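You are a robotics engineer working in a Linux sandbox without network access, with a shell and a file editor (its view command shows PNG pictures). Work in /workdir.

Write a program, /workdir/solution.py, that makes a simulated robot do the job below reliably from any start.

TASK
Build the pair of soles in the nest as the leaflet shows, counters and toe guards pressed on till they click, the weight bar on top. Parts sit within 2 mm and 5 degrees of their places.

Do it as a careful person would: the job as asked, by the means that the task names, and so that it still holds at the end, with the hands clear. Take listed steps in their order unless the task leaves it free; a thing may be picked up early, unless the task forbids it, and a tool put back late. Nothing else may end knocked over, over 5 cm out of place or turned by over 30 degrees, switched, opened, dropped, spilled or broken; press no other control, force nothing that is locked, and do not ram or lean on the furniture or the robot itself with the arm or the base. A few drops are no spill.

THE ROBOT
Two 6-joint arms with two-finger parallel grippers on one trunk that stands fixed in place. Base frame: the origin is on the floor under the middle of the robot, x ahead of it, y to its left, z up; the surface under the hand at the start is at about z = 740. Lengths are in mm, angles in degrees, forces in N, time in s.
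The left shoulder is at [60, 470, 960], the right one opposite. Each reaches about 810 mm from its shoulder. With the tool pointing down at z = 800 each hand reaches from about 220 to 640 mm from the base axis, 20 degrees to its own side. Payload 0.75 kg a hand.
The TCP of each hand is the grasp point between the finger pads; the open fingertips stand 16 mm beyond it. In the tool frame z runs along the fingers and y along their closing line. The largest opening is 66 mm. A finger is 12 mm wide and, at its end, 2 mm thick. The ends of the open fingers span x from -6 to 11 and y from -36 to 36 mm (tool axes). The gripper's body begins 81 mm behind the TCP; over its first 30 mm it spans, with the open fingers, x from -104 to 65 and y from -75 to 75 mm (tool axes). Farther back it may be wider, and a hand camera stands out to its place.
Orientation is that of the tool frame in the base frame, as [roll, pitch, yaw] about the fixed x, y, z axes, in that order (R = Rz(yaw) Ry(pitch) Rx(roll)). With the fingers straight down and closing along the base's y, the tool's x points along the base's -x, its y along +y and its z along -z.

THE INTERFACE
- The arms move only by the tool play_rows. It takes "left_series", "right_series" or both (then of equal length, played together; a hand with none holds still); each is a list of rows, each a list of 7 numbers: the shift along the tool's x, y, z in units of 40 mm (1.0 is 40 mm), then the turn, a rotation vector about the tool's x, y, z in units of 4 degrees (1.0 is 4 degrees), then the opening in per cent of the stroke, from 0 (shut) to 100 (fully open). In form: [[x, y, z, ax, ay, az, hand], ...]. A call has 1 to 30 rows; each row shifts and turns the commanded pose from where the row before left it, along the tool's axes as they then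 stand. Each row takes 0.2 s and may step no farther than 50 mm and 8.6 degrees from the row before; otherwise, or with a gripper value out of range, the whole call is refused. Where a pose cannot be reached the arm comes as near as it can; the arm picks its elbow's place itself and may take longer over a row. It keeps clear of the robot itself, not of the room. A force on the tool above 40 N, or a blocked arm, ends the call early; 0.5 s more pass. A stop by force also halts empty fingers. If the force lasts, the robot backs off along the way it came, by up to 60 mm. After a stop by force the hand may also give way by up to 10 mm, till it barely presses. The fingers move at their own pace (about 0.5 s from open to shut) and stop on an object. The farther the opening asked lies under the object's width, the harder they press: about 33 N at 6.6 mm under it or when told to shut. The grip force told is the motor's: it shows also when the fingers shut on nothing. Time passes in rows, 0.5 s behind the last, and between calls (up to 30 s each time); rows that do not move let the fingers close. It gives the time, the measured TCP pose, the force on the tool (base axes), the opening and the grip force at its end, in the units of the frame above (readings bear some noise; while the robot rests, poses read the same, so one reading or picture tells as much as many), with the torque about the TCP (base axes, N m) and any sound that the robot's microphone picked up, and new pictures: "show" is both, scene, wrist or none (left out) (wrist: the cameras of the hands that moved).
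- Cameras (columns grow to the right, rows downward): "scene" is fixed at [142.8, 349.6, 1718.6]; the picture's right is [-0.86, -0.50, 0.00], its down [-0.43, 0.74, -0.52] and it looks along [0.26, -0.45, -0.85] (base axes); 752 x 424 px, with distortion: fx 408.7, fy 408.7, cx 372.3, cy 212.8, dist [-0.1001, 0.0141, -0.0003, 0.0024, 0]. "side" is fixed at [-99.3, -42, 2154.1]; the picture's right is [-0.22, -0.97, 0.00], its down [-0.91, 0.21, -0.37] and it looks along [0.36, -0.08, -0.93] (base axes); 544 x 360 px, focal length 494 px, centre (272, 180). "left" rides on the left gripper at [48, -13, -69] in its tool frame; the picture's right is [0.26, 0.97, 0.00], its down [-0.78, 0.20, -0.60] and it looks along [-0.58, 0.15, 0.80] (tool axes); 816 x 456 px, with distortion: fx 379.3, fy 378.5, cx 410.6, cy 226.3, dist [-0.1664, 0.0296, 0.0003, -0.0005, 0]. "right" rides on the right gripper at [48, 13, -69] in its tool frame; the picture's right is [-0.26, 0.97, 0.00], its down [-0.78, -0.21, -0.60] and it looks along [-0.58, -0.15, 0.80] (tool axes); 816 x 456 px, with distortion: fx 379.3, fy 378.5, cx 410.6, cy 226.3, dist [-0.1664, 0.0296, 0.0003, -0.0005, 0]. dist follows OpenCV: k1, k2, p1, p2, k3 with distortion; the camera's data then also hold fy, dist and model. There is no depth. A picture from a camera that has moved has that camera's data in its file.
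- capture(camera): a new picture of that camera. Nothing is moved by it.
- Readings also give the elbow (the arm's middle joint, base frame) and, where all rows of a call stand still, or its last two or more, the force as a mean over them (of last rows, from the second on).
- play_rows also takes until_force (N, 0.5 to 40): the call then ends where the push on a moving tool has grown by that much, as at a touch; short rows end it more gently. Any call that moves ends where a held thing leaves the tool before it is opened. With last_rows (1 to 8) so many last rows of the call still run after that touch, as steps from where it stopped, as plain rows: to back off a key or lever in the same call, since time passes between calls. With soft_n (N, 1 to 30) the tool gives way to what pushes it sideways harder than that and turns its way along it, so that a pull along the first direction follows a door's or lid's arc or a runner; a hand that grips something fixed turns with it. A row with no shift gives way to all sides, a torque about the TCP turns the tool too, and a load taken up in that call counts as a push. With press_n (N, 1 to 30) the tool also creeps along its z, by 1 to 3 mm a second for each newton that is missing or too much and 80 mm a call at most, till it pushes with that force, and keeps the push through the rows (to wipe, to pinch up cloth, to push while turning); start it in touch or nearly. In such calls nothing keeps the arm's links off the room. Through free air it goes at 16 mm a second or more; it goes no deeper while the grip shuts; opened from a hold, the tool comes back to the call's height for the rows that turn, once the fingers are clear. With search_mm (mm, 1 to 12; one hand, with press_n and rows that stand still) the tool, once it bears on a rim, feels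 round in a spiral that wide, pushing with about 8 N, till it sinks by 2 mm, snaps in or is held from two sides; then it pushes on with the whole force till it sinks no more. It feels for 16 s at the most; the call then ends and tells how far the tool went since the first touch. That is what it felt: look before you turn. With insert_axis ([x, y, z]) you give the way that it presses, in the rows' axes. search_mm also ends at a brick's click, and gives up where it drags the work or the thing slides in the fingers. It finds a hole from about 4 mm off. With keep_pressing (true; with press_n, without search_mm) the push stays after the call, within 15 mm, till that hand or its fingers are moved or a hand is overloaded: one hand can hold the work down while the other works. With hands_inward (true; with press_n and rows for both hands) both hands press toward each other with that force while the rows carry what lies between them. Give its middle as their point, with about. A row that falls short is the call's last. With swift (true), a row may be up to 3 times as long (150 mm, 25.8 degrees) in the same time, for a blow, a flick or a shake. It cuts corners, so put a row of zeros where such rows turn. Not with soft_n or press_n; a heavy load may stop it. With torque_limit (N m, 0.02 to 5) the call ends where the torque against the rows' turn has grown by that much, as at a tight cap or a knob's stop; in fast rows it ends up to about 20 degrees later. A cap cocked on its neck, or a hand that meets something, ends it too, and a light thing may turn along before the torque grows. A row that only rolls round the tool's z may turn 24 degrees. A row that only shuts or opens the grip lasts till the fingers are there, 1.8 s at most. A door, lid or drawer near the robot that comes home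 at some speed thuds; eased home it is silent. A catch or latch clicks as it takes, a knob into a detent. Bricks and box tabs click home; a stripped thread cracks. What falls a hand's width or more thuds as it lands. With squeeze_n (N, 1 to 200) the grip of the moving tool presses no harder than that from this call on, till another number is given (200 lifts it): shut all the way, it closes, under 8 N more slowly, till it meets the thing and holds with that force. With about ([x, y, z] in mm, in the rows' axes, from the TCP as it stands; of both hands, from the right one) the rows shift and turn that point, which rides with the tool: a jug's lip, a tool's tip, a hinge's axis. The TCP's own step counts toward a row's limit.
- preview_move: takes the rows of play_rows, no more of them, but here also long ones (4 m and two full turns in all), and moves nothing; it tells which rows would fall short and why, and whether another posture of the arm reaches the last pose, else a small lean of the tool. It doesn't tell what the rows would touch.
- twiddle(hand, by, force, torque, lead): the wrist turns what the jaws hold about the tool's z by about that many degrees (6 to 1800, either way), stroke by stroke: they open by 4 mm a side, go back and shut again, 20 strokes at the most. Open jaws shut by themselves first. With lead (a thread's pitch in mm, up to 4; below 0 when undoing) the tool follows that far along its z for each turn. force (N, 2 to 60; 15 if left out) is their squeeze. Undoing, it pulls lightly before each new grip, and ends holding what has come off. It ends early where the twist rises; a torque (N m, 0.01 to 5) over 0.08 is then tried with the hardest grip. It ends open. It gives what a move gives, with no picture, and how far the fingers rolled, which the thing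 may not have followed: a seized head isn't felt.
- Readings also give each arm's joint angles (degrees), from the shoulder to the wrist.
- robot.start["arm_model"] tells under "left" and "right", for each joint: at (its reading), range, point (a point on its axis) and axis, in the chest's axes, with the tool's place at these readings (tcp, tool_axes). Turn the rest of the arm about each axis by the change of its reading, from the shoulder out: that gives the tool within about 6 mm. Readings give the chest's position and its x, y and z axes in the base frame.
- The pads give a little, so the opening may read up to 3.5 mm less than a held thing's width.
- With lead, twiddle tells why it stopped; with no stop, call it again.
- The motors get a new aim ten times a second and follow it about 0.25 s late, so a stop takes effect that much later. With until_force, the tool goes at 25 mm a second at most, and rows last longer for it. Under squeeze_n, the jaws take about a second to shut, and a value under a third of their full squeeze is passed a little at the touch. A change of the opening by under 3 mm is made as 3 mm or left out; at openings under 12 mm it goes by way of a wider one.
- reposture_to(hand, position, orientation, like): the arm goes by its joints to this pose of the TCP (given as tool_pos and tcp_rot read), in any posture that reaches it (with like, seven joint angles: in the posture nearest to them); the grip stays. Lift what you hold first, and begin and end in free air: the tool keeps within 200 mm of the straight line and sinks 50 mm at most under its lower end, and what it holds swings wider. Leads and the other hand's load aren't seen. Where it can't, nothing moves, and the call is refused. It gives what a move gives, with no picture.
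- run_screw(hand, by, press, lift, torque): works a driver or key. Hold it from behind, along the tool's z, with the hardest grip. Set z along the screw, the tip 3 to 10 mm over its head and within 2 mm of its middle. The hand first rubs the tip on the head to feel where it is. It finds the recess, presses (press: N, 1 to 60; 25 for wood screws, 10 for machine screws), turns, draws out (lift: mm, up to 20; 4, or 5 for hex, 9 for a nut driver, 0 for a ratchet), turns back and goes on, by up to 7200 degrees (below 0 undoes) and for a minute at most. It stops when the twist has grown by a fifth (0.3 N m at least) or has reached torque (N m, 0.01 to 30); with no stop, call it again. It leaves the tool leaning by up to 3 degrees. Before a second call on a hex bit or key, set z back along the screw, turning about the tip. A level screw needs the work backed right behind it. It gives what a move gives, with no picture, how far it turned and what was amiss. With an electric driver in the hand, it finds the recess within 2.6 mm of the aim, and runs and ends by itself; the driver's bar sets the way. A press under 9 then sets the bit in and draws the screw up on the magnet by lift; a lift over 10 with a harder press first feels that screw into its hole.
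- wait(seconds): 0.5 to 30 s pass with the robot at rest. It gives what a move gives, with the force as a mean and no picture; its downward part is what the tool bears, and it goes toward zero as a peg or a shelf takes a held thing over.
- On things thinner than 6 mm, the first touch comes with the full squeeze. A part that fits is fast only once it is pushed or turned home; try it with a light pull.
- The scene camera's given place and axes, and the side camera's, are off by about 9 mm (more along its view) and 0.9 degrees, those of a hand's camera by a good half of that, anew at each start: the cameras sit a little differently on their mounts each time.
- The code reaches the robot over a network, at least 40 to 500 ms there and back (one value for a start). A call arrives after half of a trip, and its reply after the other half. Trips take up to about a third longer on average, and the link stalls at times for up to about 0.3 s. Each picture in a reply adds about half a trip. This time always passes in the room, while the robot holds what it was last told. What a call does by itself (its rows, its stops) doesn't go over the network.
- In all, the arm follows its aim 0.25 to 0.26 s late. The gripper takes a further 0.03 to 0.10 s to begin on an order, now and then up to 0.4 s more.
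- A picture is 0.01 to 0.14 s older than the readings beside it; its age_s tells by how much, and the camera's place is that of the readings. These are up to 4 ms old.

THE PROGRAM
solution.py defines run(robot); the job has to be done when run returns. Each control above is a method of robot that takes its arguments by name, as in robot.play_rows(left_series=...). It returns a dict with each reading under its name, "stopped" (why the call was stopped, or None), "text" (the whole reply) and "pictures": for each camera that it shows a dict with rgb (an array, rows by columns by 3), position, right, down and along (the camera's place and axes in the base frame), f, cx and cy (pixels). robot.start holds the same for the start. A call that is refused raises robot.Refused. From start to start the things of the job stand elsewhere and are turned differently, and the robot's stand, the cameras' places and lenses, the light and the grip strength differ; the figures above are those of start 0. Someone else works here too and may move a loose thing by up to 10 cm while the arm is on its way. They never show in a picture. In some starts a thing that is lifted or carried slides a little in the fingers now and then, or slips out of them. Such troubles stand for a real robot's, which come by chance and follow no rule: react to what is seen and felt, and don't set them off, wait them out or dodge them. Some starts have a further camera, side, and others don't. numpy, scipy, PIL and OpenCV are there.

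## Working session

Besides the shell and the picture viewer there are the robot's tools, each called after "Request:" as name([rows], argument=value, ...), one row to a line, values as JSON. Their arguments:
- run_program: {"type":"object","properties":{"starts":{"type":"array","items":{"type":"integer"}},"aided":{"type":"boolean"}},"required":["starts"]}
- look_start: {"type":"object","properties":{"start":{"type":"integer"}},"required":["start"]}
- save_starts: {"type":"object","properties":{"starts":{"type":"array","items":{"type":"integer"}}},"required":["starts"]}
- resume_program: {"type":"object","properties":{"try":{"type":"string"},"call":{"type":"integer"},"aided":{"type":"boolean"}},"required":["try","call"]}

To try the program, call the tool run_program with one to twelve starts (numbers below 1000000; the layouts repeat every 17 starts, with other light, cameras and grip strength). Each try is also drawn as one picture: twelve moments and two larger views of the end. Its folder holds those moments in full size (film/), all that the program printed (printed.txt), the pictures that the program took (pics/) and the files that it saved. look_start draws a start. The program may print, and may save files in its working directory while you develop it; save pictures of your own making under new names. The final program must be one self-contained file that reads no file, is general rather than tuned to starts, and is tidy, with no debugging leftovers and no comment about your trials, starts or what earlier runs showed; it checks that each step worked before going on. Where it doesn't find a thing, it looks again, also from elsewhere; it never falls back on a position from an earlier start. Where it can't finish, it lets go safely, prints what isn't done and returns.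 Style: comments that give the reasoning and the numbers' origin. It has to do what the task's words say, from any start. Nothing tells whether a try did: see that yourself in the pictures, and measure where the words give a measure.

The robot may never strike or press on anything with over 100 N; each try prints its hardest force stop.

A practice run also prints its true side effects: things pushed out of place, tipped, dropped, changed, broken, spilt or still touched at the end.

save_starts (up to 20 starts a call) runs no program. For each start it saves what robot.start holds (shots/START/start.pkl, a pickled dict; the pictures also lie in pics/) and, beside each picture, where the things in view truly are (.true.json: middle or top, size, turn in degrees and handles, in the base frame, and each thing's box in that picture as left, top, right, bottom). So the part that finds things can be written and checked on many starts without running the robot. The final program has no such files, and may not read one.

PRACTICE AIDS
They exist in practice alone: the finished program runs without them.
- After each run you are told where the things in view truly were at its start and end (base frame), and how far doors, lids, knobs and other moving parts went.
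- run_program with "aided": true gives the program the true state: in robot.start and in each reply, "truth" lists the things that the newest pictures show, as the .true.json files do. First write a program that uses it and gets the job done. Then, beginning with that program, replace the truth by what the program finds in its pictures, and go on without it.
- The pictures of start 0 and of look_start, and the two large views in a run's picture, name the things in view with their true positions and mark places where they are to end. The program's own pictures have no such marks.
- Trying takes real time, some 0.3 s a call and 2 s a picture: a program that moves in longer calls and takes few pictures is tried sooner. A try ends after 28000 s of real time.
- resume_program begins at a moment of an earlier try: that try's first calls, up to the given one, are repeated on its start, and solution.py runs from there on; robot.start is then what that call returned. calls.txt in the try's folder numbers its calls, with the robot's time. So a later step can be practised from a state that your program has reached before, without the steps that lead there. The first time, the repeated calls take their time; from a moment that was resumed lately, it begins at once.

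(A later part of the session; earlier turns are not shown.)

```bash
cd /workdir && wc -l src/*.py && cat build.py && cat src/f_arm.py
```

```text
   83 src/a_geom.py
  144 src/b_shapes.py
  279 src/c_picture.py
   95 src/d_kin.py
  142 src/e_map.py
  245 src/f_arm.py
  125 src/g_find.py
   98 src/h_room.py
  260 src/i_bench.py
  141 src/j_grasp.py
  211 src/k_job.py
 1823 total
import sys,glob,re
s='\n'.join(open(f).read() for f in sorted(glob.glob('/workdir/src/[a-z]_*.py')))
if len(sys.argv)>1: s=s.replace('def run(robot)','def real_run(robot)')+open('/workdir/tmp/logger.py').read()+open(sys.argv[1]).read()
else: s=re.sub(r'(?m)^ *(note|checkpoint)\(.*\)\n','',s)
open('/workdir/solution.py','w').write(s)
compile(s,'solution.py','exec')

# ---------------------------------------------------------------- an arm

STROKE = 66.0
DOWN = np.diag([-1.0, 1, -1])


class Setback(Exception):
    """A step did not work out; the part is looked for and tried anew."""


def hand_pose(at, heading=0.0, pitch=0.0):
    """The hand with its fingers down, closing along a level line, and leaning about that line.

    At heading 0 the camera looks ahead, and a positive pitch points the fingers ahead too.
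    """
    return frame(about_z(heading) @ DOWN @ about_y(-pitch), at)


def heading_of(hand):
    return np.arctan2(-hand[0, 1], hand[1, 1])


def raised(pose, height):
    return shift(z=height) @ pose


class Arm:
    """Moves one arm through poses of the map, and takes its pictures.

    Friction leaves the joints short of what they are sent, the shoulder by 2 degrees more going up
    than coming down. So every exact move ends with a descent, what is left there is kept as the
    joints' bias, and on the way up the shoulder is sent ahead by its lag.
    """

    # Measured per joint: the swing that frees it from sticking, how its stops then scatter,
    # and its spring in N mm per radian.
    SWING = np.array([0.65, 0, 1.0, 1.3, 1.3, 2.0]) * DEG
    SCATTER = np.array([0.09, 0, 0.17, 0.15, 0.18, 0.22]) * DEG
    SPRING = np.array([43, 265, 227, 12, 45, 10]) * 1000.0

    def __init__(self, robot, side):
        self.robot, self.side, self.linkage = robot, side, Linkage(robot.start, side)
        self.calibration = Calibration(self.linkage)
        self.mount, self.balance = nominal_mount(side), np.ones(3, 'f4')
        self.grip = STROKE  # the opening last asked for
        self.bias, self.after_swing = np.zeros(6), self.SCATTER.copy()
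        self.read(robot.start)
        self.aim = self.sent = self.joints
        self.command = self.reading

    def read(self, reply):
        self.reading, self.reply = read_pose(reply, self.side), reply
        self.joints = self.linkage.solve(self.reading)
        self.opening, self.squeeze = reply[self.side + '_width'], reply[self.side + '_grasp_force']
        self.push = reply[self.side + '_force'][2]

    def trust_reading(self):
        """Takes the place where the free hand has come to rest as the one it was aimed at."""
        self.aim, self.bias = self.joints, np.clip(self.sent - self.joints, -2 * DEG, 2 * DEG)

    @property
    def hand(self):
        return self.calibration.hand(self.joints)

    def bearing(self, hand):
        return np.arctan2(*(hand[:3, 3] - self.linkage.shoulder)[1::-1])

    def solve(self, hand, spare=8 * DEG):
        """The joints for a pose, or None unless each has some range to spare.

        A nearly straight elbow is avoided too, since the arm can't correct outward from there.
        """
        joints = self.calibration.joints(hand)
        if (joints is None or joints[2] - self.linkage.crank < min(5 * spare, 20 * DEG)
                or (joints < self.linkage.low + spare).any()
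                or (joints > self.linkage.high - spare).any()):
            return None
        return joints

    def slopes(self, joints, points):
        """How these points of the hand move with each joint: (joint, point, xyz) in mm per radian."""
        here = apply(self.calibration.hand(joints), points)
        return np.array([apply(self.calibration.hand(joints + step), points) - here
                         for step in np.eye(6) / 1e4]) * 1e4

    def give(self, joints, force):
        """How far the joints' springs must be wound for the fingertips to push straight down."""
        return -force * self.slopes(joints, TIP[None])[:, 0, 2] / self.SPRING

    def between(self, start, end, pace):
        """Poses along a straight line, at most pace mm and 7.5 degrees apart.

        The hand turns the way round that the wrist's range allows, and a held part stays level.
        """
        first, last_ = (self.bearing(p) + wrap(heading_of(p) - self.bearing(p)) for p in (start, end))
        lean = about_z(-first) @ start[:3, :3]
        change = to_twist(frame(lean.T @ about_z(-last_) @ end[:3, :3]))[3:]
        way = end[:3, 3] - start[:3, 3]
        count = int(max(norm(way) / pace, np.hypot(last_ - first, norm(change)) / (7.5 * DEG))) + 1
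        return [frame(about_z(first + t * (last_ - first)) @ lean @ rotation(t * change),
                      start[:3, 3] + t * way) for t in np.arange(1, count + 1) / count]

    def line(self, hands, pace=36):
        """Poses from the present aim through these ones."""
        corners = [self.calibration.hand(self.aim), *hands]
        return [pose for a, b in zip(corners, corners[1:]) for pose in self.between(a, b, pace)]

    def lag(self, joints):
        """How far the shoulder stays behind on the way up; it grows with the arm's leverage."""
        wrist = self.linkage.elbow_and_wrist(joints)[1] - self.linkage.shoulder
        return np.array([0, 1, 0, 0, 0, 0]) * np.interp(norm(wrist[:2]), (250, 600), (0.7, 1.8)) * DEG

    def send(self, targets, grip=None, show=False, **options):
        """Sends the joints through these targets, a row or more each."""
        self.grip = self.grip if grip is None else grip
        rows = []
        for self.sent in targets:
            goal = self.linkage.pose(self.sent)
            whole = to_twist(inverse(self.command) @ goal)
            for left in range(int(max(norm(whole[:3]) / 49, norm(whole[3:]) / (8.5 * DEG))) + 1, 0, -1):
                step = to_twist(inverse(self.command) @ goal) / left
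                self.command = self.command @ from_twist(step)
                step = step / spread(40, 4) * (abs(step) > 1e-9)
                rows.append([*map(float, step), min(100.0, float(100 * self.grip / STROKE))])
        for first in range(0, len(rows), 30):
            pictured = {'show': 'wrist'} if show and first + 30 >= len(rows) else {}
            self.read(self.robot.play_rows(**{self.side + '_series': rows[first:first + 30]},
                                           **pictured, **options))
            if self.reply['stopped'] or 'out of reach' in self.reply['text']:
                self.aim = self.sent = self.joints  # the robot now commands the measured pose
                self.command = self.reading
                raise Setback(self.reply['stopped'] or 'the arm fell short')

    def play(self, travel=(), descent=(), **options):
        """Goes through the poses of travel and then down through those of descent."""
        aims = [self.solve(hand, 0.0) for hand in (*travel, *descent)]
        if any(aim is None for aim in aims):
            raise Setback('a pose is out of reach')
        self.send([aim + self.bias - self.lag(aim) * (k < len(travel))
                   for k, aim in enumerate(aims)], **options)
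        self.aim = aims[-1]

    def set_grip(self, opening, **options):
        self.send([self.sent], opening, **options)

    def move(self, *hands, **options):
        """Moves through free air."""
        self.play(self.line(hands), **options)

    def land(self, *hands, drop=20, **options):
        """Moves through free air, and comes down on the last pose from drop mm above it."""
        self.play(self.line([*hands[:-1], raised(hands[-1], drop)]),
                  [raised(hands[-1], drop * share) for share in (0.8, 0.45, 0.15, 0, 0)], **options)
        self.trust_reading()

    def lower(self, goal, **options):
        """Comes straight down from a landing, 4 mm a row."""
        self.play(descent=self.line([goal], 4) + [goal], **options)

    def dip(self, level):
        """Lowers the TCP to a level by the shoulder alone, which adds no sideways scatter.

        Gives whether it got there. 4 mm sent and not gone are a push of some 5 N.
        """
        start, slope = self.sent, self.slopes(self.joints, np.zeros((1, 3)))[1, 0, 2]
        most = self.hand[2, 3] - level + 4
        for _ in range(6):
            high, used = self.hand[2, 3] - level, (start - self.sent)[1] * slope
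            if high < 0.6 or used > most - 0.1:
                break
            step = min(max(0.85 * high, 0.8), most - used)
            self.send([self.sent - np.eye(6)[1] * step / slope] * 2)
            note('   dip', self.hand[2, 3] - level, self.push)
        self.aim = self.sent - self.bias
        return self.hand[2, 3] - level < 0.6

    def true_up(self, goal, points, height, tolerance, dipping=False):
        """Brings these points of the hand over where the goal has them, about height mm up.

        A landing scatters by a mm or two, and a joint that is sent a small step either sticks or
        jumps. So a joint is swung back and forth instead, anew until it stops well, and the
        others are left alone, since each one that moves adds its scatter. With dipping, the aim
        allows for the slant of the dip that follows.
        """
        wanted = apply(goal, points)
        for attempt in range(14):
            error, slopes = wanted - apply(self.hand, points), self.slopes(self.joints, points)
            spare = -error[:, 2].max() - height
            down = slopes[1] / -slopes[1, :, 2].mean()  # per mm that the shoulder lowers them
            dip = 0.7 * spare if spare > 1.0 else 0.0
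            error = (error - down * (-error[:, 2].mean() if dipping else dip)) * [1, 1, 0]
            miss = norm(error).max()
            note('   servo', error.mean(0)[:2], miss, spare)
            if spare < -1.2 or miss > 4 + norm(points - points.mean(0)).max() / 50:
                self.land(raised(goal, height + 2), drop=14)
                continue
            close = miss < tolerance + 0.03 * attempt
            if close and not dip:
                return
            change = np.zeros(6) if close else self.fewest_joints(slopes, error)
            swung = change != 0
            target = np.where(swung, self.joints + change + self.after_swing, self.sent)
            target[1] -= dip / slopes[1, :, 2].mean()
            self.send([target - self.SWING * swung, target])
            self.after_swing += 0.4 * swung * (target - self.joints - self.after_swing)
            self.trust_reading()
        raise Setback('the hand does not settle')

    def fewest_joints(self, slopes, error):
        """The change of those few joints that leave the least error, their own scatter included."""
        slopes = (slopes * [1, 1, 0.4]).reshape(6, -1).T  # a change of height matters less
        options = []
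        for count in (1, 2, 3):
            for chosen in map(list, itertools.combinations((0, 2, 3, 4, 5), count)):
                # A hand that tilts by a degree counts like an error of 0.3 mm.
                rows = np.vstack([slopes[:, chosen], np.eye(count) * 17 * len(error) ** 0.5])
                wanted = np.r_[error.ravel(), np.zeros(count)]
                change = np.zeros(6)
                change[chosen] = np.linalg.lstsq(rows, wanted, rcond=None)[0]
                options.append((((rows @ change[chosen] - wanted) ** 2).sum()
                                + ((slopes * self.SCATTER)[:, chosen] ** 2).sum() / 2, change))
        return min(options, key=lambda option: option[0])[1]

    def press(self, most, until=None):
        """Pushes straight down, 5 N harder each time, till a sound is heard, and eases off again.

        Gives whether it was heard.
        """
        start, give, heard = self.sent, self.give(self.joints, 1.0), False
        for force in np.arange(10, most + 1, 5):
            self.send([start + give * (force - 2.5), start + give * force])
            heard = until is not None and f'heard: {until}' in self.reply['text']
            note('   press', force, self.reply[self.side + '_force'], self.hand[:3, 3], heard)
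            if heard or self.push > 31:  # the robot stops at 40 N
                break
        self.send([start + give * force / 2, start - self.lag(self.joints) / 2])
        return heard

    def snapshot(self):
        """The newest picture with the readings that go with it."""
        pictures = self.reply.get('pictures') or {}
        if self.side not in pictures:
            pictures = self.robot.capture(camera=self.side)['pictures']
        return pictures[self.side]['rgb'], self.joints, self.opening
```

```bash
cd /workdir && cat src/a_geom.py src/b_shapes.py
```

```text
import itertools

import cv2
import numpy as np
from scipy.interpolate import CubicSpline
from scipy.spatial import cKDTree

# ---------------------------------------------------------------- geometry
# Poses are 4x4 matrices in mm. A twist is (shift, rotation vector in radians).

DEG = np.pi / 180
TABLE = 740.0
SIDES = {'left': 1, 'right': -1}  # sign of y on that side


def frame(turn=np.eye(3), at=(0, 0, 0)):
    pose = np.eye(4)
    pose[:3, :3], pose[:3, 3] = turn, at
    return pose


def rotation(vector):
    return cv2.Rodrigues(np.array(vector, float))[0]


def shift(x=0.0, y=0.0, z=0.0):
    return frame(at=(x, y, z))


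def flat(x, y, z, yaw=0.0):
    return frame(rotation([0, 0, yaw]), (x, y, z))


def from_twist(twist):
    return frame(rotation(twist[3:]), twist[:3])


def to_twist(pose):
    turn = pose[:3, :3]
    sine = (turn - turn.T)[[2, 0, 1], [1, 2, 0]] / 2
    if np.trace(turn) > 2.9999:  # Rodrigues rounds tiny angles to zero
        return np.r_[pose[:3, 3], sine]
    return np.r_[pose[:3, 3], cv2.Rodrigues(turn.copy())[0].ravel()]


def inverse(pose):
    return frame(pose[:3, :3].T, -pose[:3, :3].T @ pose[:3, 3])


def apply(pose, points):
    return np.asarray(points, float) @ pose[:3, :3].T + pose[:3, 3]


def adjoint(pose):
    """Carries a twist from the pose's own axes into its parent's."""
    turn = pose[:3, :3]
    return np.block([[turn, np.cross(pose[:3, 3], turn.T).T], [np.zeros((3, 3)), turn]])


def yaw_of(pose):
    return np.arctan2(pose[1, 0], pose[0, 0])


def tilt_of(pose):
    return np.arccos(min(1.0, abs(pose[2, 2])))


def wrap(angle, period=2 * np.pi):
    return (angle + period / 2) % period - period / 2


def norm(vectors):
    return np.linalg.norm(vectors, axis=-1)


def lift(points, z):
    return np.c_[points, np.broadcast_to(z, len(points))]


def spread(shift_mm, turn_deg):
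    """Standard deviations of a twist."""
    return np.r_[np.broadcast_to(shift_mm, 3), np.broadcast_to(turn_deg, 3) * DEG]


# ---------------------------------------------------------------- shapes
# All sizes are measured on the parts from hand-camera pictures. A part's frame has its origin
# in the underside, x toward the toe. Soles are given for the right foot; the left is mirrored.

LAST = np.array([  # outline of the midsole, anticlockwise from the heel
    (-95.6, 1.1), (-93.0, -12.5), (-82.2, -21.2), (-68.5, -24.1), (-54.4, -24.4),
    (-40.3, -24.3), (-26.3, -24.2), (-12.2, -24.9), (1.8, -26.4), (15.7, -28.7), (29.4, -32.0),
    (43.3, -34.2), (57.3, -33.4), (70.8, -29.3), (82.7, -22.0), (91.4, -11.0), (95.5, 2.4),
    (92.5, 15.9), (82.3, 25.4), (69.4, 31.0), (55.6, 33.7), (41.6, 33.8), (27.9, 30.8),
    (14.7, 25.7), (1.8, 20.2), (-12.0, 17.6), (-26.1, 17.7), (-39.9, 20.3), (-53.6, 23.7),
    (-67.6, 25.0), (-81.4, 22.8), (-92.6, 14.6)])
LAST_SPLINE = CubicSpline(np.arange(33), np.vstack([LAST, LAST[:1]]), bc_type='periodic')
POCKET_Y, PIN_Y, PIN_HEIGHT = 50.4, 112.0, 47.5
POCKET_FLOOR, POCKET_DEPTH, OUTSOLE_FLOOR = TABLE + 8.2, 3.6, 4.0
RECESS = {'heel cushion': (-68.3, 0.7), 'shank': (-13.4, -3.5),
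          'ball pad': (50.5, 16.3), 'side pad': (41.4, -15.6)}
# Walls: x of their origin on the sole, their ends along the spline, their heights end to end.
WALLS = {'heel counter': (-70, (-5.01, 3.77), (15.1, 23.9, 30.25, 34.05, 32.0, 24.85, 15.2)),
         'toe guard': (80, (12.29, 19.25), (13.0, 17.2, 19.8, 21.1, 20.2, 17.05, 13.1))}


def last(offset, foot='right', at=np.arange(128) / 4):
    """The midsole's outline grown by offset, at the given places along the spline."""
    along = LAST_SPLINE(at, 1)
    outward = along[:, ::-1] * [1, -1] / norm(along)[:, None]
    return (LAST_SPLINE(at) + outward * np.reshape(offset, (-1, 1))) * [1, -SIDES[foot]]


def oval(a, b, count=40):
    angle = np.linspace(0, 2 * np.pi, count, endpoint=False)
    return np.c_[a * np.cos(angle), b * np.sin(angle)]


def box(a, b, corner, step):
    """A rectangle of half sizes a, b with round corners and a point about every step mm."""
    centres = np.array([(1, 1), (-1, 1), (-1, -1), (1, -1), (1, 1)]) * [a - corner, b - corner]
    points = []
    for k in range(4):
        angle = (k + np.arange(4) / 3) * np.pi / 2
        arc = corner * np.c_[np.cos(angle), np.sin(angle)]
        count = int(norm(centres[k + 1] - centres[k]) / step) + 2
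        points += [centres[k] + arc, np.linspace(*centres[k:k + 2], count)[1:-1] + arc[-1]]
    return np.vstack(points)


class Shape:
    """What is needed to draw a thing, to find its edges and to keep the hand off it.

    slices: level cuts (height, contours, whether it is the top face).
    ribs: rows of cross-sections; the outermost point of each lies on the silhouette.
    rims: the edges of the top face.
    """

    def __init__(self, look, slices, ribs, rims=()):
        self.look, self.slices, self.ribs, self.rims = look, slices, ribs, rims
        self.cloud = np.vstack([lift(c, z) for z, contours, _ in slices for c in contours])
        self.height = self.cloud[:, 2].max()
        self.radius = norm(self.cloud[:, :2]).max()
        self.outline = lift(slices[0][1][0], 0)
        self.by_rims = len(rims) > 0
        rows = [rim[:, None] for rim in rims] or ribs
        most = max(row.shape[1] for row in rows)
        rows = [row[:, np.arange(most) % row.shape[1]] for row in rows]
        self.edge = np.concatenate(rows)
        along = np.concatenate([np.gradient(row, axis=0, edge_order=2) for row in rows])
        self.along = along / norm(along)[..., None]

    def squashed(self, hand, share):
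        """The shape of a soft part that a hand presses to this share of its width."""
        def press(points):
            across = hand[:points.shape[-1], 1]
            return points - ((points - hand[:len(across), 3]) @ across)[..., None] * across * (1 - share)

        return Shape(self.look, [(z, [press(c) for c in contours], top)
                                 for z, contours, top in self.slices],
                     [press(rib) for rib in self.ribs], [press(rim) for rim in self.rims])


def slab(look, outline, height, holes=(), floor=-1.0, by_rims=False):
    """An upright prism with holes that reach down to floor, or right through."""
    levels = np.linspace(0, height, int(height / 1.6) + 2)
    slices = [(z, [outline, *(holes if z > floor else ())], z == height) for z in levels]
    ribs = [np.stack([lift(c, 0), lift(c, height)], 1) for c in slices[0][1]]
    return Shape(look, slices, ribs, [lift(c, height) for c in (outline, *holes) if by_rims])


def midsole(foot):
    cuts = {'heel cushion': oval(15.6, 15.6), 'shank': box(26.7, 7.75, 3.5, 3),
            'ball pad': oval(18.6, 11.15), 'side pad': oval(11.15, 11.15)}
    holes = [(cuts[kind] + RECESS[kind]) * [1, -SIDES[foot]] for kind in cuts]
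    return slab('white', last(0, foot), 14, holes, 6, by_rims=True)


def wall_point(kind, foot, along, across, z):
    """Points of a wall, from 0 to 1 along it and across it; z is a function of its height there."""
    origin, ends, heights = WALLS[kind]
    height = CubicSpline(np.linspace(0, 1, len(heights)), heights)(along)
    return lift(last(1.2 + 3.4 * across, foot, np.interp(along, (0, 1), ends)) - [origin, 0],
                z(height))


def wall(kind, foot):
    """A heel counter or toe guard: 3.4 mm thick, round on top, 1.2 mm clear of the midsole.

    The inner face mirrors the table, so its lower edge can't be seen and is left out.
    """
    along = np.linspace(0, 1, 41)
    section = [(0, 1), (0.22, 0.25), (0.5, 0), (0.78, 0.25), (1, 1), (1, np.inf)]
    ribs = [np.stack([wall_point(kind, foot, along, across, lambda h: np.maximum(h - down, 0))
                      for across, down in section], 1)]
    ribs += [np.stack([wall_point(kind, foot, np.full(6, end), across,
                                  lambda h: np.linspace(1.5, h[0] - 2, 6)) for across in (0, 1)], 1)
             for end in (0, 1)]
    inner, top, outer = ribs[0][:, 0, :2], ribs[0][:, 2, 2], ribs[0][:, 4, :2]
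    slices = [(z, [np.vstack([inner[top >= z], outer[top >= z][::-1]])], False)
              for z in np.linspace(0, top.max() - 0.4, int(top.max() / 1.2))]
    return Shape('blue', slices, ribs)


def nest():
    pockets = [last(5.7, foot) + [0, POCKET_Y * y] for foot, y in SIDES.items()]
    plate = slab('plate', box(115, 129, 0.5, 8), POCKET_DEPTH, pockets)
    pins = [(z, [oval(3.5, 3.5, 10) + [0, y]], False)
            for y in (PIN_Y, -PIN_Y) for z in np.linspace(POCKET_DEPTH + 2, PIN_HEIGHT, 15)]
    return Shape('plate', plate.slices + pins, plate.ribs)


SHAPES = {
    'nest': nest(),
    'weight bar': slab('steel', box(11, 125, 0.5, 5), 12,
                       [oval(4.7, 4.7, 20) + [0, y] for y in (PIN_Y, -PIN_Y)], by_rims=True),
    'shank': slab('black', box(26, 7, 3, 2), 4),
    'heel cushion': slab('orange', oval(15, 15), 8),
    'ball pad': slab('red', oval(18, 10.5), 8),
    'side pad': slab('yellow', oval(10.5, 10.5), 8),
}
for _foot in SIDES:
    SHAPES[_foot + ' outsole'] = slab('tan', last(4.6, _foot), 10, [last(0.7, _foot)],
                                      OUTSOLE_FLOOR)
    SHAPES[_foot + ' midsole'] = midsole(_foot)
    SHAPES[_foot + ' insole'] = slab('teal', last(-0.75, _foot), 4)

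    SHAPES.update({f'{_foot} {kind}': wall(kind, _foot) for kind in WALLS})
```

```bash
cd /workdir && cat src/c_picture.py src/d_kin.py
```

```text
# ---------------------------------------------------------------- pictures

# Lens and nominal mount of the hand cameras, from the robot's data sheet.
LENS = np.array([[379.3, 0, 410.6], [0, 378.5, 226.3], [0, 0, 1]])
DISTORTION = np.array([-0.1664, 0.0296, 0.0003, -0.0005])
COLUMNS, ROWS = 816, 456

# Colours as (log red/green, log blue/green), with the grey table at zero.
CHROMA = {'tan': (0.41, -0.65), 'teal': (-0.5, -0.04), 'blue': (-0.21, 0.55),
          'orange': (0.70, -0.98), 'red': (1.14, -0.07), 'yellow': (0.21, -1.33)}
FINGER = 255  # the fingers' label in a drawing


def nominal_mount(side):
    y = SIDES[side]
    axes = np.array([[0.256 * y, -0.7758, -0.5766], [0.9667, 0.2053 * y, 0.1528 * y],
                     [0, -0.5966, 0.8025]])
    return frame(rotation(cv2.Rodrigues(axes)[0]), (47.8, -12.7 * y, -69.0))


def project(points):
    """Camera coordinates to pixels. Points far outside the view are held at its border."""
    depth = np.maximum(points[..., 2], 5)
    x, y = np.clip(points[..., 0] / depth, -2, 2), np.clip(points[..., 1] / depth, -1.3, 1.3)
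    k1, k2, p1, p2 = DISTORTION
    r2 = x * x + y * y
    gain = 1 + k1 * r2 + k2 * r2 * r2
    u = x * gain + 2 * p1 * x * y + p2 * (r2 + 2 * x * x)
    v = y * gain + 2 * p2 * x * y + p1 * (r2 + 2 * y * y)
    return np.stack([u, v], -1) * np.diag(LENS)[:2] + LENS[:2, 2]


def onto_level(camera, pixels, z):
    """Where the rays of these pixels meet the level z."""
    plain = cv2.undistortPointsIter(np.array(pixels, float).reshape(-1, 1, 2), LENS, DISTORTION,
                                    None, None, (3, 30, 1e-7)).reshape(-1, 2)
    rays = lift(plain, 1) @ camera[:3, :3].T
    return camera[:3, 3] + rays * ((z - camera[2, 3]) / np.minimum(rays[:, 2:], -0.02))


def in_view(pixels, margin=4):
    return ((pixels > margin) & (pixels < [COLUMNS - margin, ROWS - margin])).all(-1)


def at_pixels(image, pixels):
    index = np.clip(np.rint(pixels).astype(int), 0, [COLUMNS - 1, ROWS - 1])
    return image[index[..., 1], index[..., 0]]


def chroma_of(rgb):
    log = np.log(rgb + 6)  # the offset quiets the noise of dark pixels
    return log[..., ::2] - log[..., 1:2]


def likeness(rgb, look):
    """From 0 to 1, how near the colours are to a coloured look."""
    return np.clip(1.5 - 1.6 * norm(chroma_of(rgb) - CHROMA[look]) / norm(CHROMA[look]), 0, 1)


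def colour_of(look):
    red, blue = np.exp(CHROMA.get(look, (0, 0)))
    return np.array([red, 1, blue]) / norm([red, 1, blue])


def finger_corners(opening, back):
    """Corners (finger, corner, back, xyz) of the tapered fingers, back mm behind their tips."""
    back = np.asarray(back, float)
    inner, outer = opening / 2 - 0.1 + 0.1 * back, opening / 2 + 2.15 + 0.43 * back
    far, near = -1.2 - 0.362 * back, 8.6 + 0.203 * back
    return np.array([[np.c_[x, s * y, 16 - back] for x, y in
                      ((far, inner), (near, inner), (near, outer), (far, outer))] for s in (-1, 1)])


def profiles(image, pixels, normals, reach):
    """The image across each edge point, at half pixels."""
    steps = np.arange(-2 * reach, 2 * reach + 1) / 2
    grid = (pixels[:, None] + normals[:, None] * steps[:, None]).astype('f4')
    return steps, cv2.remap(image, grid[..., 0], grid[..., 1], cv2.INTER_LINEAR,
                            borderMode=cv2.BORDER_REPLICATE)


def best_steps(steps, rgb, weights, gate):
    """The place and strength of the likeliest edge in each profile, near ones preferred.

    An edge is a fall of the colours weighted by weights; gate says how likely it is the right one.
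    """
    steps, falls = steps[6:-6], (rgb[:, 5:-7] - rgb[:, 7:-5]) * weights
    slope, row, top = np.maximum(falls.sum(2), 0), np.arange(len(rgb)), len(steps) - 2
    k = (np.sqrt(slope) * gate * np.exp(-0.4 * (steps / steps[-1]) ** 2)).argmax(1).clip(1, top)
    for _ in range(3):
        k = np.clip(k + (slope[row, k + 1] > slope[row, k]) - (slope[row, k - 1] > slope[row, k]),
                    1, top)
    a, b, c = slope[row, k - 1], slope[row, k], slope[row, k + 1]
    peak = np.clip((a - c) / np.minimum(a - 2 * b + c, -1e-9), -1, 1) / 4
    # The lens blurs light, not grey values, so the bright side bleeds over by up to a pixel.
    ratio = np.log((rgb[row, k + 11] + 6) / (rgb[row, k + 1] + 6)).clip(-1.6, 1.6)
    bleed = 0.55 * np.average(ratio, 1, abs(falls[row, k]) + 1e-6)
    return steps[k] + peak + bleed, b * gate[row, k] * (b >= np.maximum(a, c))


def edge_weights(look, behind):
    """Weights of red, green and blue whose sum falls from a look to the one behind it."""
    if look in CHROMA:
        # Measured square to the background's colour, shadows on the background vanish.
        back = colour_of(behind if behind != look else 'table')
        own = colour_of(look) - back * (back @ colour_of(look))
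        return 2 * own / norm(own)
    if look == 'black' and behind in CHROMA:
        return -edge_weights(behind, 'table')
    return np.full(3, 0.57 if look == 'white' else -0.57)


def edge_cues(rgb, look, backgrounds):
    """The weights and the gate that pick out a look's edges in profiles that run outward."""
    table = {behind: edge_weights(look, behind) for behind in set(backgrounds)}
    weights = np.array([table[behind] for behind in backgrounds])[:, None]
    if look in CHROMA:
        alike = likeness(rgb, look)
        return weights, np.clip(2 * (alike[:, :-12] - alike[:, 12:]) - 0.4, 0, 1)
    if look == 'steel':  # it may be brighter or darker than what is behind it
        weights = weights * np.sign((rgb[:, 7:-5] - rgb[:, 5:-7]).sum(2, keepdims=True))
    return weights, np.clip(2 - norm(chroma_of(rgb[:, :-12])) / 0.2, 0, 1)


class Edges:
    """Points of a shape paired with the picture's edges."""

    def __init__(self, points, pixels, normals, expected, reach):
        self.points, self.pixels, self.normals, self.expected = points, pixels, normals, expected
        self.scale = max(reach / 4, 0.7)  # misses beyond this many pixels count less and less

    def misses(self, seen):
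        """Pixels by which the model, at this pose in the camera's frame, lies off the edges."""
        return ((project(apply(seen, self.points)) - self.pixels) * self.normals).sum(1)

    def hits(self, seen):
        """The number of points found where the model has them, to a pixel or a third of a mm."""
        close = np.maximum(1, LENS[0, 0] / 3 / norm(apply(seen, self.points)))
        miss = self.misses(seen)
        rim = np.clip(np.median(np.r_[miss, 0]), -0.6, 0.6)  # from the camera's own blur
        return int((abs(miss - rim) < close).sum())

    def evidence(self, seen):
        """Normal equations for a twist of the thing."""
        miss, scale = self.misses(seen), self.scale
        slope = np.stack([(self.misses(seen @ shift(*step)) - miss) * 100
                          for step in np.eye(3) / 100], 1)
        # Blur and shadow make a thing look a little larger or smaller. That unknown rim of about
        # 0.4 px is solved for and dropped, lest it be taken for a change of distance.
        rows = np.c_[slope, np.cross(self.points, slope), np.ones(len(miss))]
        # Neighbouring points err alike, so many of them tell little more than a few dozen.
        weight = 1 / (1 + (miss / scale) ** 2) / (0.25 * scale ** 2 * (1 + len(miss) / 40))
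        full, pull = rows.T @ (rows * weight[:, None]), rows.T @ (miss * weight)
        link = full[:6, 6] / (full[6, 6] + 1 / 0.4 ** 2)
        return full[:6, :6] - np.outer(link, full[6, :6]), pull[:6] - link * pull[6]


def white_balance(images):
    """The gains that turn the commonest colour, the table's, to grey."""
    pixels = np.vstack([rgb[::4, ::4].reshape(-1, 3) for rgb in images]).astype('f4')
    pixels = pixels[(pixels.min(1) > 50) & (pixels.max(1) < 240)]
    chroma = np.log(pixels[:, ::2] / pixels[:, 1:2])
    common = np.median(chroma, 0)
    for radius in (0.2, 0.1, 0.05, 0.05):
        common = np.median(chroma[norm(chroma - common) < radius], 0)
    return np.exp([-common[0], 0, -common[1]]).astype('f4')


def find_mount(side, opening, images):
    """The camera's place on the hand, from the outline of the open fingers.

    In the median of several pictures the room blurs away and the fingers stay sharp.
    """
    image = cv2.GaussianBlur(np.median(images, 0).astype('f4'), (0, 0), 0.7)
    lines, outward = [], []
    for sign, finger in zip((-1, 1), finger_corners(opening, np.linspace(0, 36, 19))):
        lines += [finger[0, 1:], finger[2, 1:], np.linspace(*finger[:2, 0], 10)[1:-1]]
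        outward += [(-1, 0, 0)] * 18 + [(1, sign, 0)] * 18 + [(0, 0, 1)] * 8
    points, along = np.vstack(lines), np.vstack([np.gradient(line, axis=0) for line in lines])

    def outline(seen):
        pixels = project(apply(seen, points))
        normals = (project(apply(seen, points + along / 100)) - pixels)[:, ::-1] * [1, -1]
        out = project(apply(seen, points + np.divide(outward, 100))) - pixels
        return pixels, normals * (np.sign((normals * out).sum(1)) / norm(normals))[:, None]

    nominal = inverse(nominal_mount(side))
    grid = np.mgrid[-12:13, -12:13, -26:27:2].reshape(3, -1).T  # some 4 times the mounts' scatter
    pixels, normals = project(apply(nominal, points) + grid[:, None]), outline(nominal)[1]
    log = np.log(image.mean(2) + 10)
    contrast = at_pixels(log, pixels + 5 * normals) - at_pixels(log, pixels - 5 * normals)
    seen = shift(*grid[contrast.clip(-0.5, 0.8).sum(1).argmax()]) @ nominal
    prior = np.diag(spread(8, 0.35) ** -2)
    for reach in (12, 8, 5, 3, 3):
        pixels, normals = outline(seen)
        place, strength = best_steps(*profiles(image, pixels, normals, reach + 3), -0.57,
                                     np.ones((len(points), 4 * reach + 1)))
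        found = (strength > 6) & in_view(pixels)
        edges = Edges(points[found], (pixels + normals * place[:, None])[found], normals[found],
                      len(points), reach)
        for _ in range(3):
            weight, pull = edges.evidence(seen)
            pull = pull + prior @ to_twist(inverse(nominal) @ seen)
            seen = seen @ from_twist(-np.linalg.solve(weight + prior, pull))
    return inverse(seen)


class Picture:
    """A hand camera's picture with the arm's readings at that moment."""

    def __init__(self, arm, rgb, joints, opening):
        self.side, self.mount, self.joints, self.opening = arm.side, arm.mount, joints, opening
        self.wobble, self.found, self.ignored = np.zeros(6), {}, set()
        self.fingers = np.zeros((ROWS, COLUMNS), 'u1')
        for corners in finger_corners(self.opening, np.arange(0, 66, 4)):
            pixels = project(apply(inverse(self.mount), corners)).astype('i4')
            for k in range(pixels.shape[1] - 1):
                cv2.fillConvexPoly(self.fingers, cv2.convexHull(pixels[:, k:k + 2].reshape(-1, 2)),
                                   FINGER)
        self.fingers = cv2.dilate(self.fingers, np.ones((5, 5)))
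        self.blind = self.fingers.copy()  # where it is no use searching for parts
        self.image = cv2.GaussianBlur((rgb * arm.balance).astype('f4'), (0, 0), 0.7)

    def table_grey(self):
        pixels = self.image[::8, ::8][self.fingers[::8, ::8] == 0]
        return np.percentile(np.r_[pixels[norm(chroma_of(pixels)) < 0.08, 1], 140], 65)

    def draw(self, camera, scene):
        """Labels of the scene's (thing, pose) pairs: twice their number from 1, plus 1 on top faces.

        The camera looks down, so painting the slices from low to high hides what is behind.
        """
        cuts = []
        for number, (thing, pose) in enumerate(scene, 1):
            seen = inverse(camera) @ pose
            pixels = project(apply(seen, thing.shape.cloud))
            if not in_view(pixels, -10).any() or seen[2, 3] < -thing.shape.radius:
                continue
            pixels, first = np.rint(pixels * 8).astype('i4'), 0
            for z, contours, top in thing.shape.slices:
                ends = first + np.cumsum([0] + [len(c) for c in contours])
                cuts.append((pose[2, 3] + z, 2 * number + int(top),
                             [pixels[a:b] for a, b in zip(ends, ends[1:])]))
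                first = ends[-1]
        labels = np.zeros((ROWS, COLUMNS), 'u1')
        for _, label, polygons in sorted(cuts, key=lambda cut: cut[0]):
            cv2.fillPoly(labels, polygons, label, shift=3)
        return labels | self.fingers

    def edges(self, camera, scene, labels, index, reach):
        """Looks for one thing's visible edges within reach pixels of where the scene has them."""
        shape, seen, number = scene[index][0].shape, inverse(camera) @ scene[index][1], index + 1
        points = apply(seen, shape.edge)
        pixels = project(points)
        along = project(points + shape.along @ seen[:3, :3].T / 100) - pixels
        normals = along[..., ::-1] * [1, -1] / (norm(along)[..., None] + 1e-12)
        sides = [at_pixels(labels, pixels + normals * step) for step in (-1.9, 1.9)]
        own = [(s == 2 * number + 1) if shape.by_rims else (s // 2 == number) for s in sides]
        normals *= (own[0] * 1 - own[1])[..., None]
        beyond = np.einsum('nkc,nkjc->nkj', normals, pixels[:, None] - pixels[:, :, None]).max(2)
        inside, outside = (at_pixels(labels, pixels + normals * step) for step in (-3.5, 3.5))
        # Far or grazing views of an edge, and edges next to a finger, are left out.
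        keep = ((own[0] != own[1]) & (beyond < 0.05) & in_view(pixels) & (norm(points) < 520)
                & (-points @ camera[2, :3] > 0.42 * norm(points))
                & (inside != FINGER) & (outside != FINGER))
        looks = np.array(['table'] + [thing.shape.look for thing, _ in scene] + [''] * FINGER)
        if shape.look == 'black':  # its top is the plate's grey; only its sides stand out there
            keep &= (looks[outside // 2] != 'plate') | (shape.edge[..., 2] == 0)
        keep &= keep.cumsum(1) <= 1 + (shape.edge.shape[1] > 2)
        if not keep.any():
            return Edges(np.zeros((0, 3)), np.zeros((0, 2)), np.zeros((0, 2)), 0, reach)
        pixels, normals = pixels[keep], normals[keep]
        steps, rgb = profiles(self.image, pixels, normals, reach + 3)
        place, strength = best_steps(steps, rgb, *edge_cues(rgb, shape.look, looks[outside[keep] // 2]))
        pixels = pixels + normals * place[:, None]
        found = (strength > 4) & (at_pixels(self.fingers, pixels) == 0)
        return Edges(shape.edge[keep][found], pixels[found], normals[found], len(found), reach)


# ---------------------------------------------------------------- kinematics

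def read_pose(reply, side):
    roll, pitch, yaw = np.radians(reply[side + '_tcp_rot'])
    turn = rotation([0, 0, yaw]) @ rotation([0, pitch, 0]) @ rotation([roll, 0, 0])
    return frame(turn, reply[side + '_tool_pos'])


def about_y(angle):
    c, s = np.cos(angle), np.sin(angle)
    return np.array([[c, 0, s], [0, 1, 0], [-s, 0, c]])


def about_z(angle):
    c, s = np.cos(angle), np.sin(angle)
    return np.array([[c, -s, 0], [s, c, 0], [0, 0, 1]])


class Linkage:
    """An arm as its motors read it: waist, shoulder, elbow and a wrist of three meeting axes."""

    def __init__(self, start, side):
        model = start['arm_model'][side]
        points = np.array(model['point'])
        upper = points[3] - points[1]
        self.shoulder = points[1] + start['chest position']
        self.upper, self.fore = norm(upper), norm(points[5] - points[3])
        self.hand = norm(model['tcp'] - points[5])
        # The upper arm is cranked, and leans by that much where the shoulder reads zero.
        rise = points[5] - points[3]
        self.crank = (np.arccos(rise[2] / self.fore) - np.arccos(upper @ rise / self.upper / self.fore)
                      - model['at'][1] * DEG)
        self.low, self.high = np.radians(model['range'])[[0, 1, 3, 4, 5, 6]].T

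    def elbow_and_wrist(self, q):
        waist = about_z(q[0])
        elbow = self.shoulder + self.upper * waist @ about_y(q[1] + self.crank)[:, 2]
        return elbow, elbow + self.fore * waist @ about_y(q[1] + q[2])[:, 2]

    def pose(self, q):
        turn = about_z(q[0]) @ about_y(q[1] + q[2]) @ about_z(q[3]) @ about_y(q[4]) @ about_z(q[5])
        return frame(turn, self.elbow_and_wrist(q)[1] + self.hand * turn[:, 2])

    def solve(self, pose):
        """The joints for a pose, with the elbow up and the wrist bent down; None out of reach."""
        x, y, z = pose[:3, 3] - self.hand * pose[:3, 2] - self.shoulder
        cosine = (x * x + y * y + z * z - self.upper ** 2 - self.fore ** 2) / (
            2 * self.upper * self.fore)
        if abs(cosine) > 1:
            return None
        bend = np.arccos(cosine)
        rise = np.arctan2(np.hypot(x, y), z) - np.arctan2(self.fore * np.sin(bend),
                                                          self.upper + self.fore * cosine)
        waist = np.arctan2(y, x)
        rest = (about_z(waist) @ about_y(rise + bend)).T @ pose[:3, :3]
        return np.array([waist, rise - self.crank, bend + self.crank,
                         np.arctan2(rest[1, 2], rest[0, 2]), np.arccos(np.clip(rest[2, 2], -1, 1)),
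                         np.arctan2(rest[2, 1], -rest[2, 0])])


class Calibration:
    """How the true hand differs from the readings: a twist of the arm's base, zero errors of
    joints 2 to 5, and a twist of the hand. Those of joints 1 and 6 are part of the twists."""

    SPREAD = np.r_[spread((8, 8, 3), (0.4, 0.4, 1.5)), np.array([0.5, 0.5, 3, 2]) * DEG,
                   spread((0.7, 0.7, 1), (0.25, 0.25, 4))]

    def __init__(self, linkage):
        self.linkage, self.value, self.prior = linkage, np.zeros(16), np.zeros(16)

    def parts(self, value):
        shoulder = self.linkage.shoulder
        return (shift(*shoulder) @ from_twist(value[:6]) @ shift(*-shoulder),
                np.r_[0, value[6:10], 0], from_twist(value[10:]))

    def hand(self, joints, change=0.0):
        base, zero, tool = self.parts(self.value + change)
        return base @ self.linkage.pose(joints + zero) @ tool

    def joints(self, hand):
        base, zero, tool = self.parts(self.value)
        joints = self.linkage.solve(inverse(base) @ hand @ inverse(tool))
        return None if joints is None else wrap(joints - zero)

    def slopes(self, joints):
        back = inverse(self.hand(joints))
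        return np.array([to_twist(back @ self.hand(joints, d)) for d in np.eye(16) / 1e4]).T * 1e4

    def offset(self):
        return self.value - self.prior

    def correct(self, step):
        self.value = self.value + step
```

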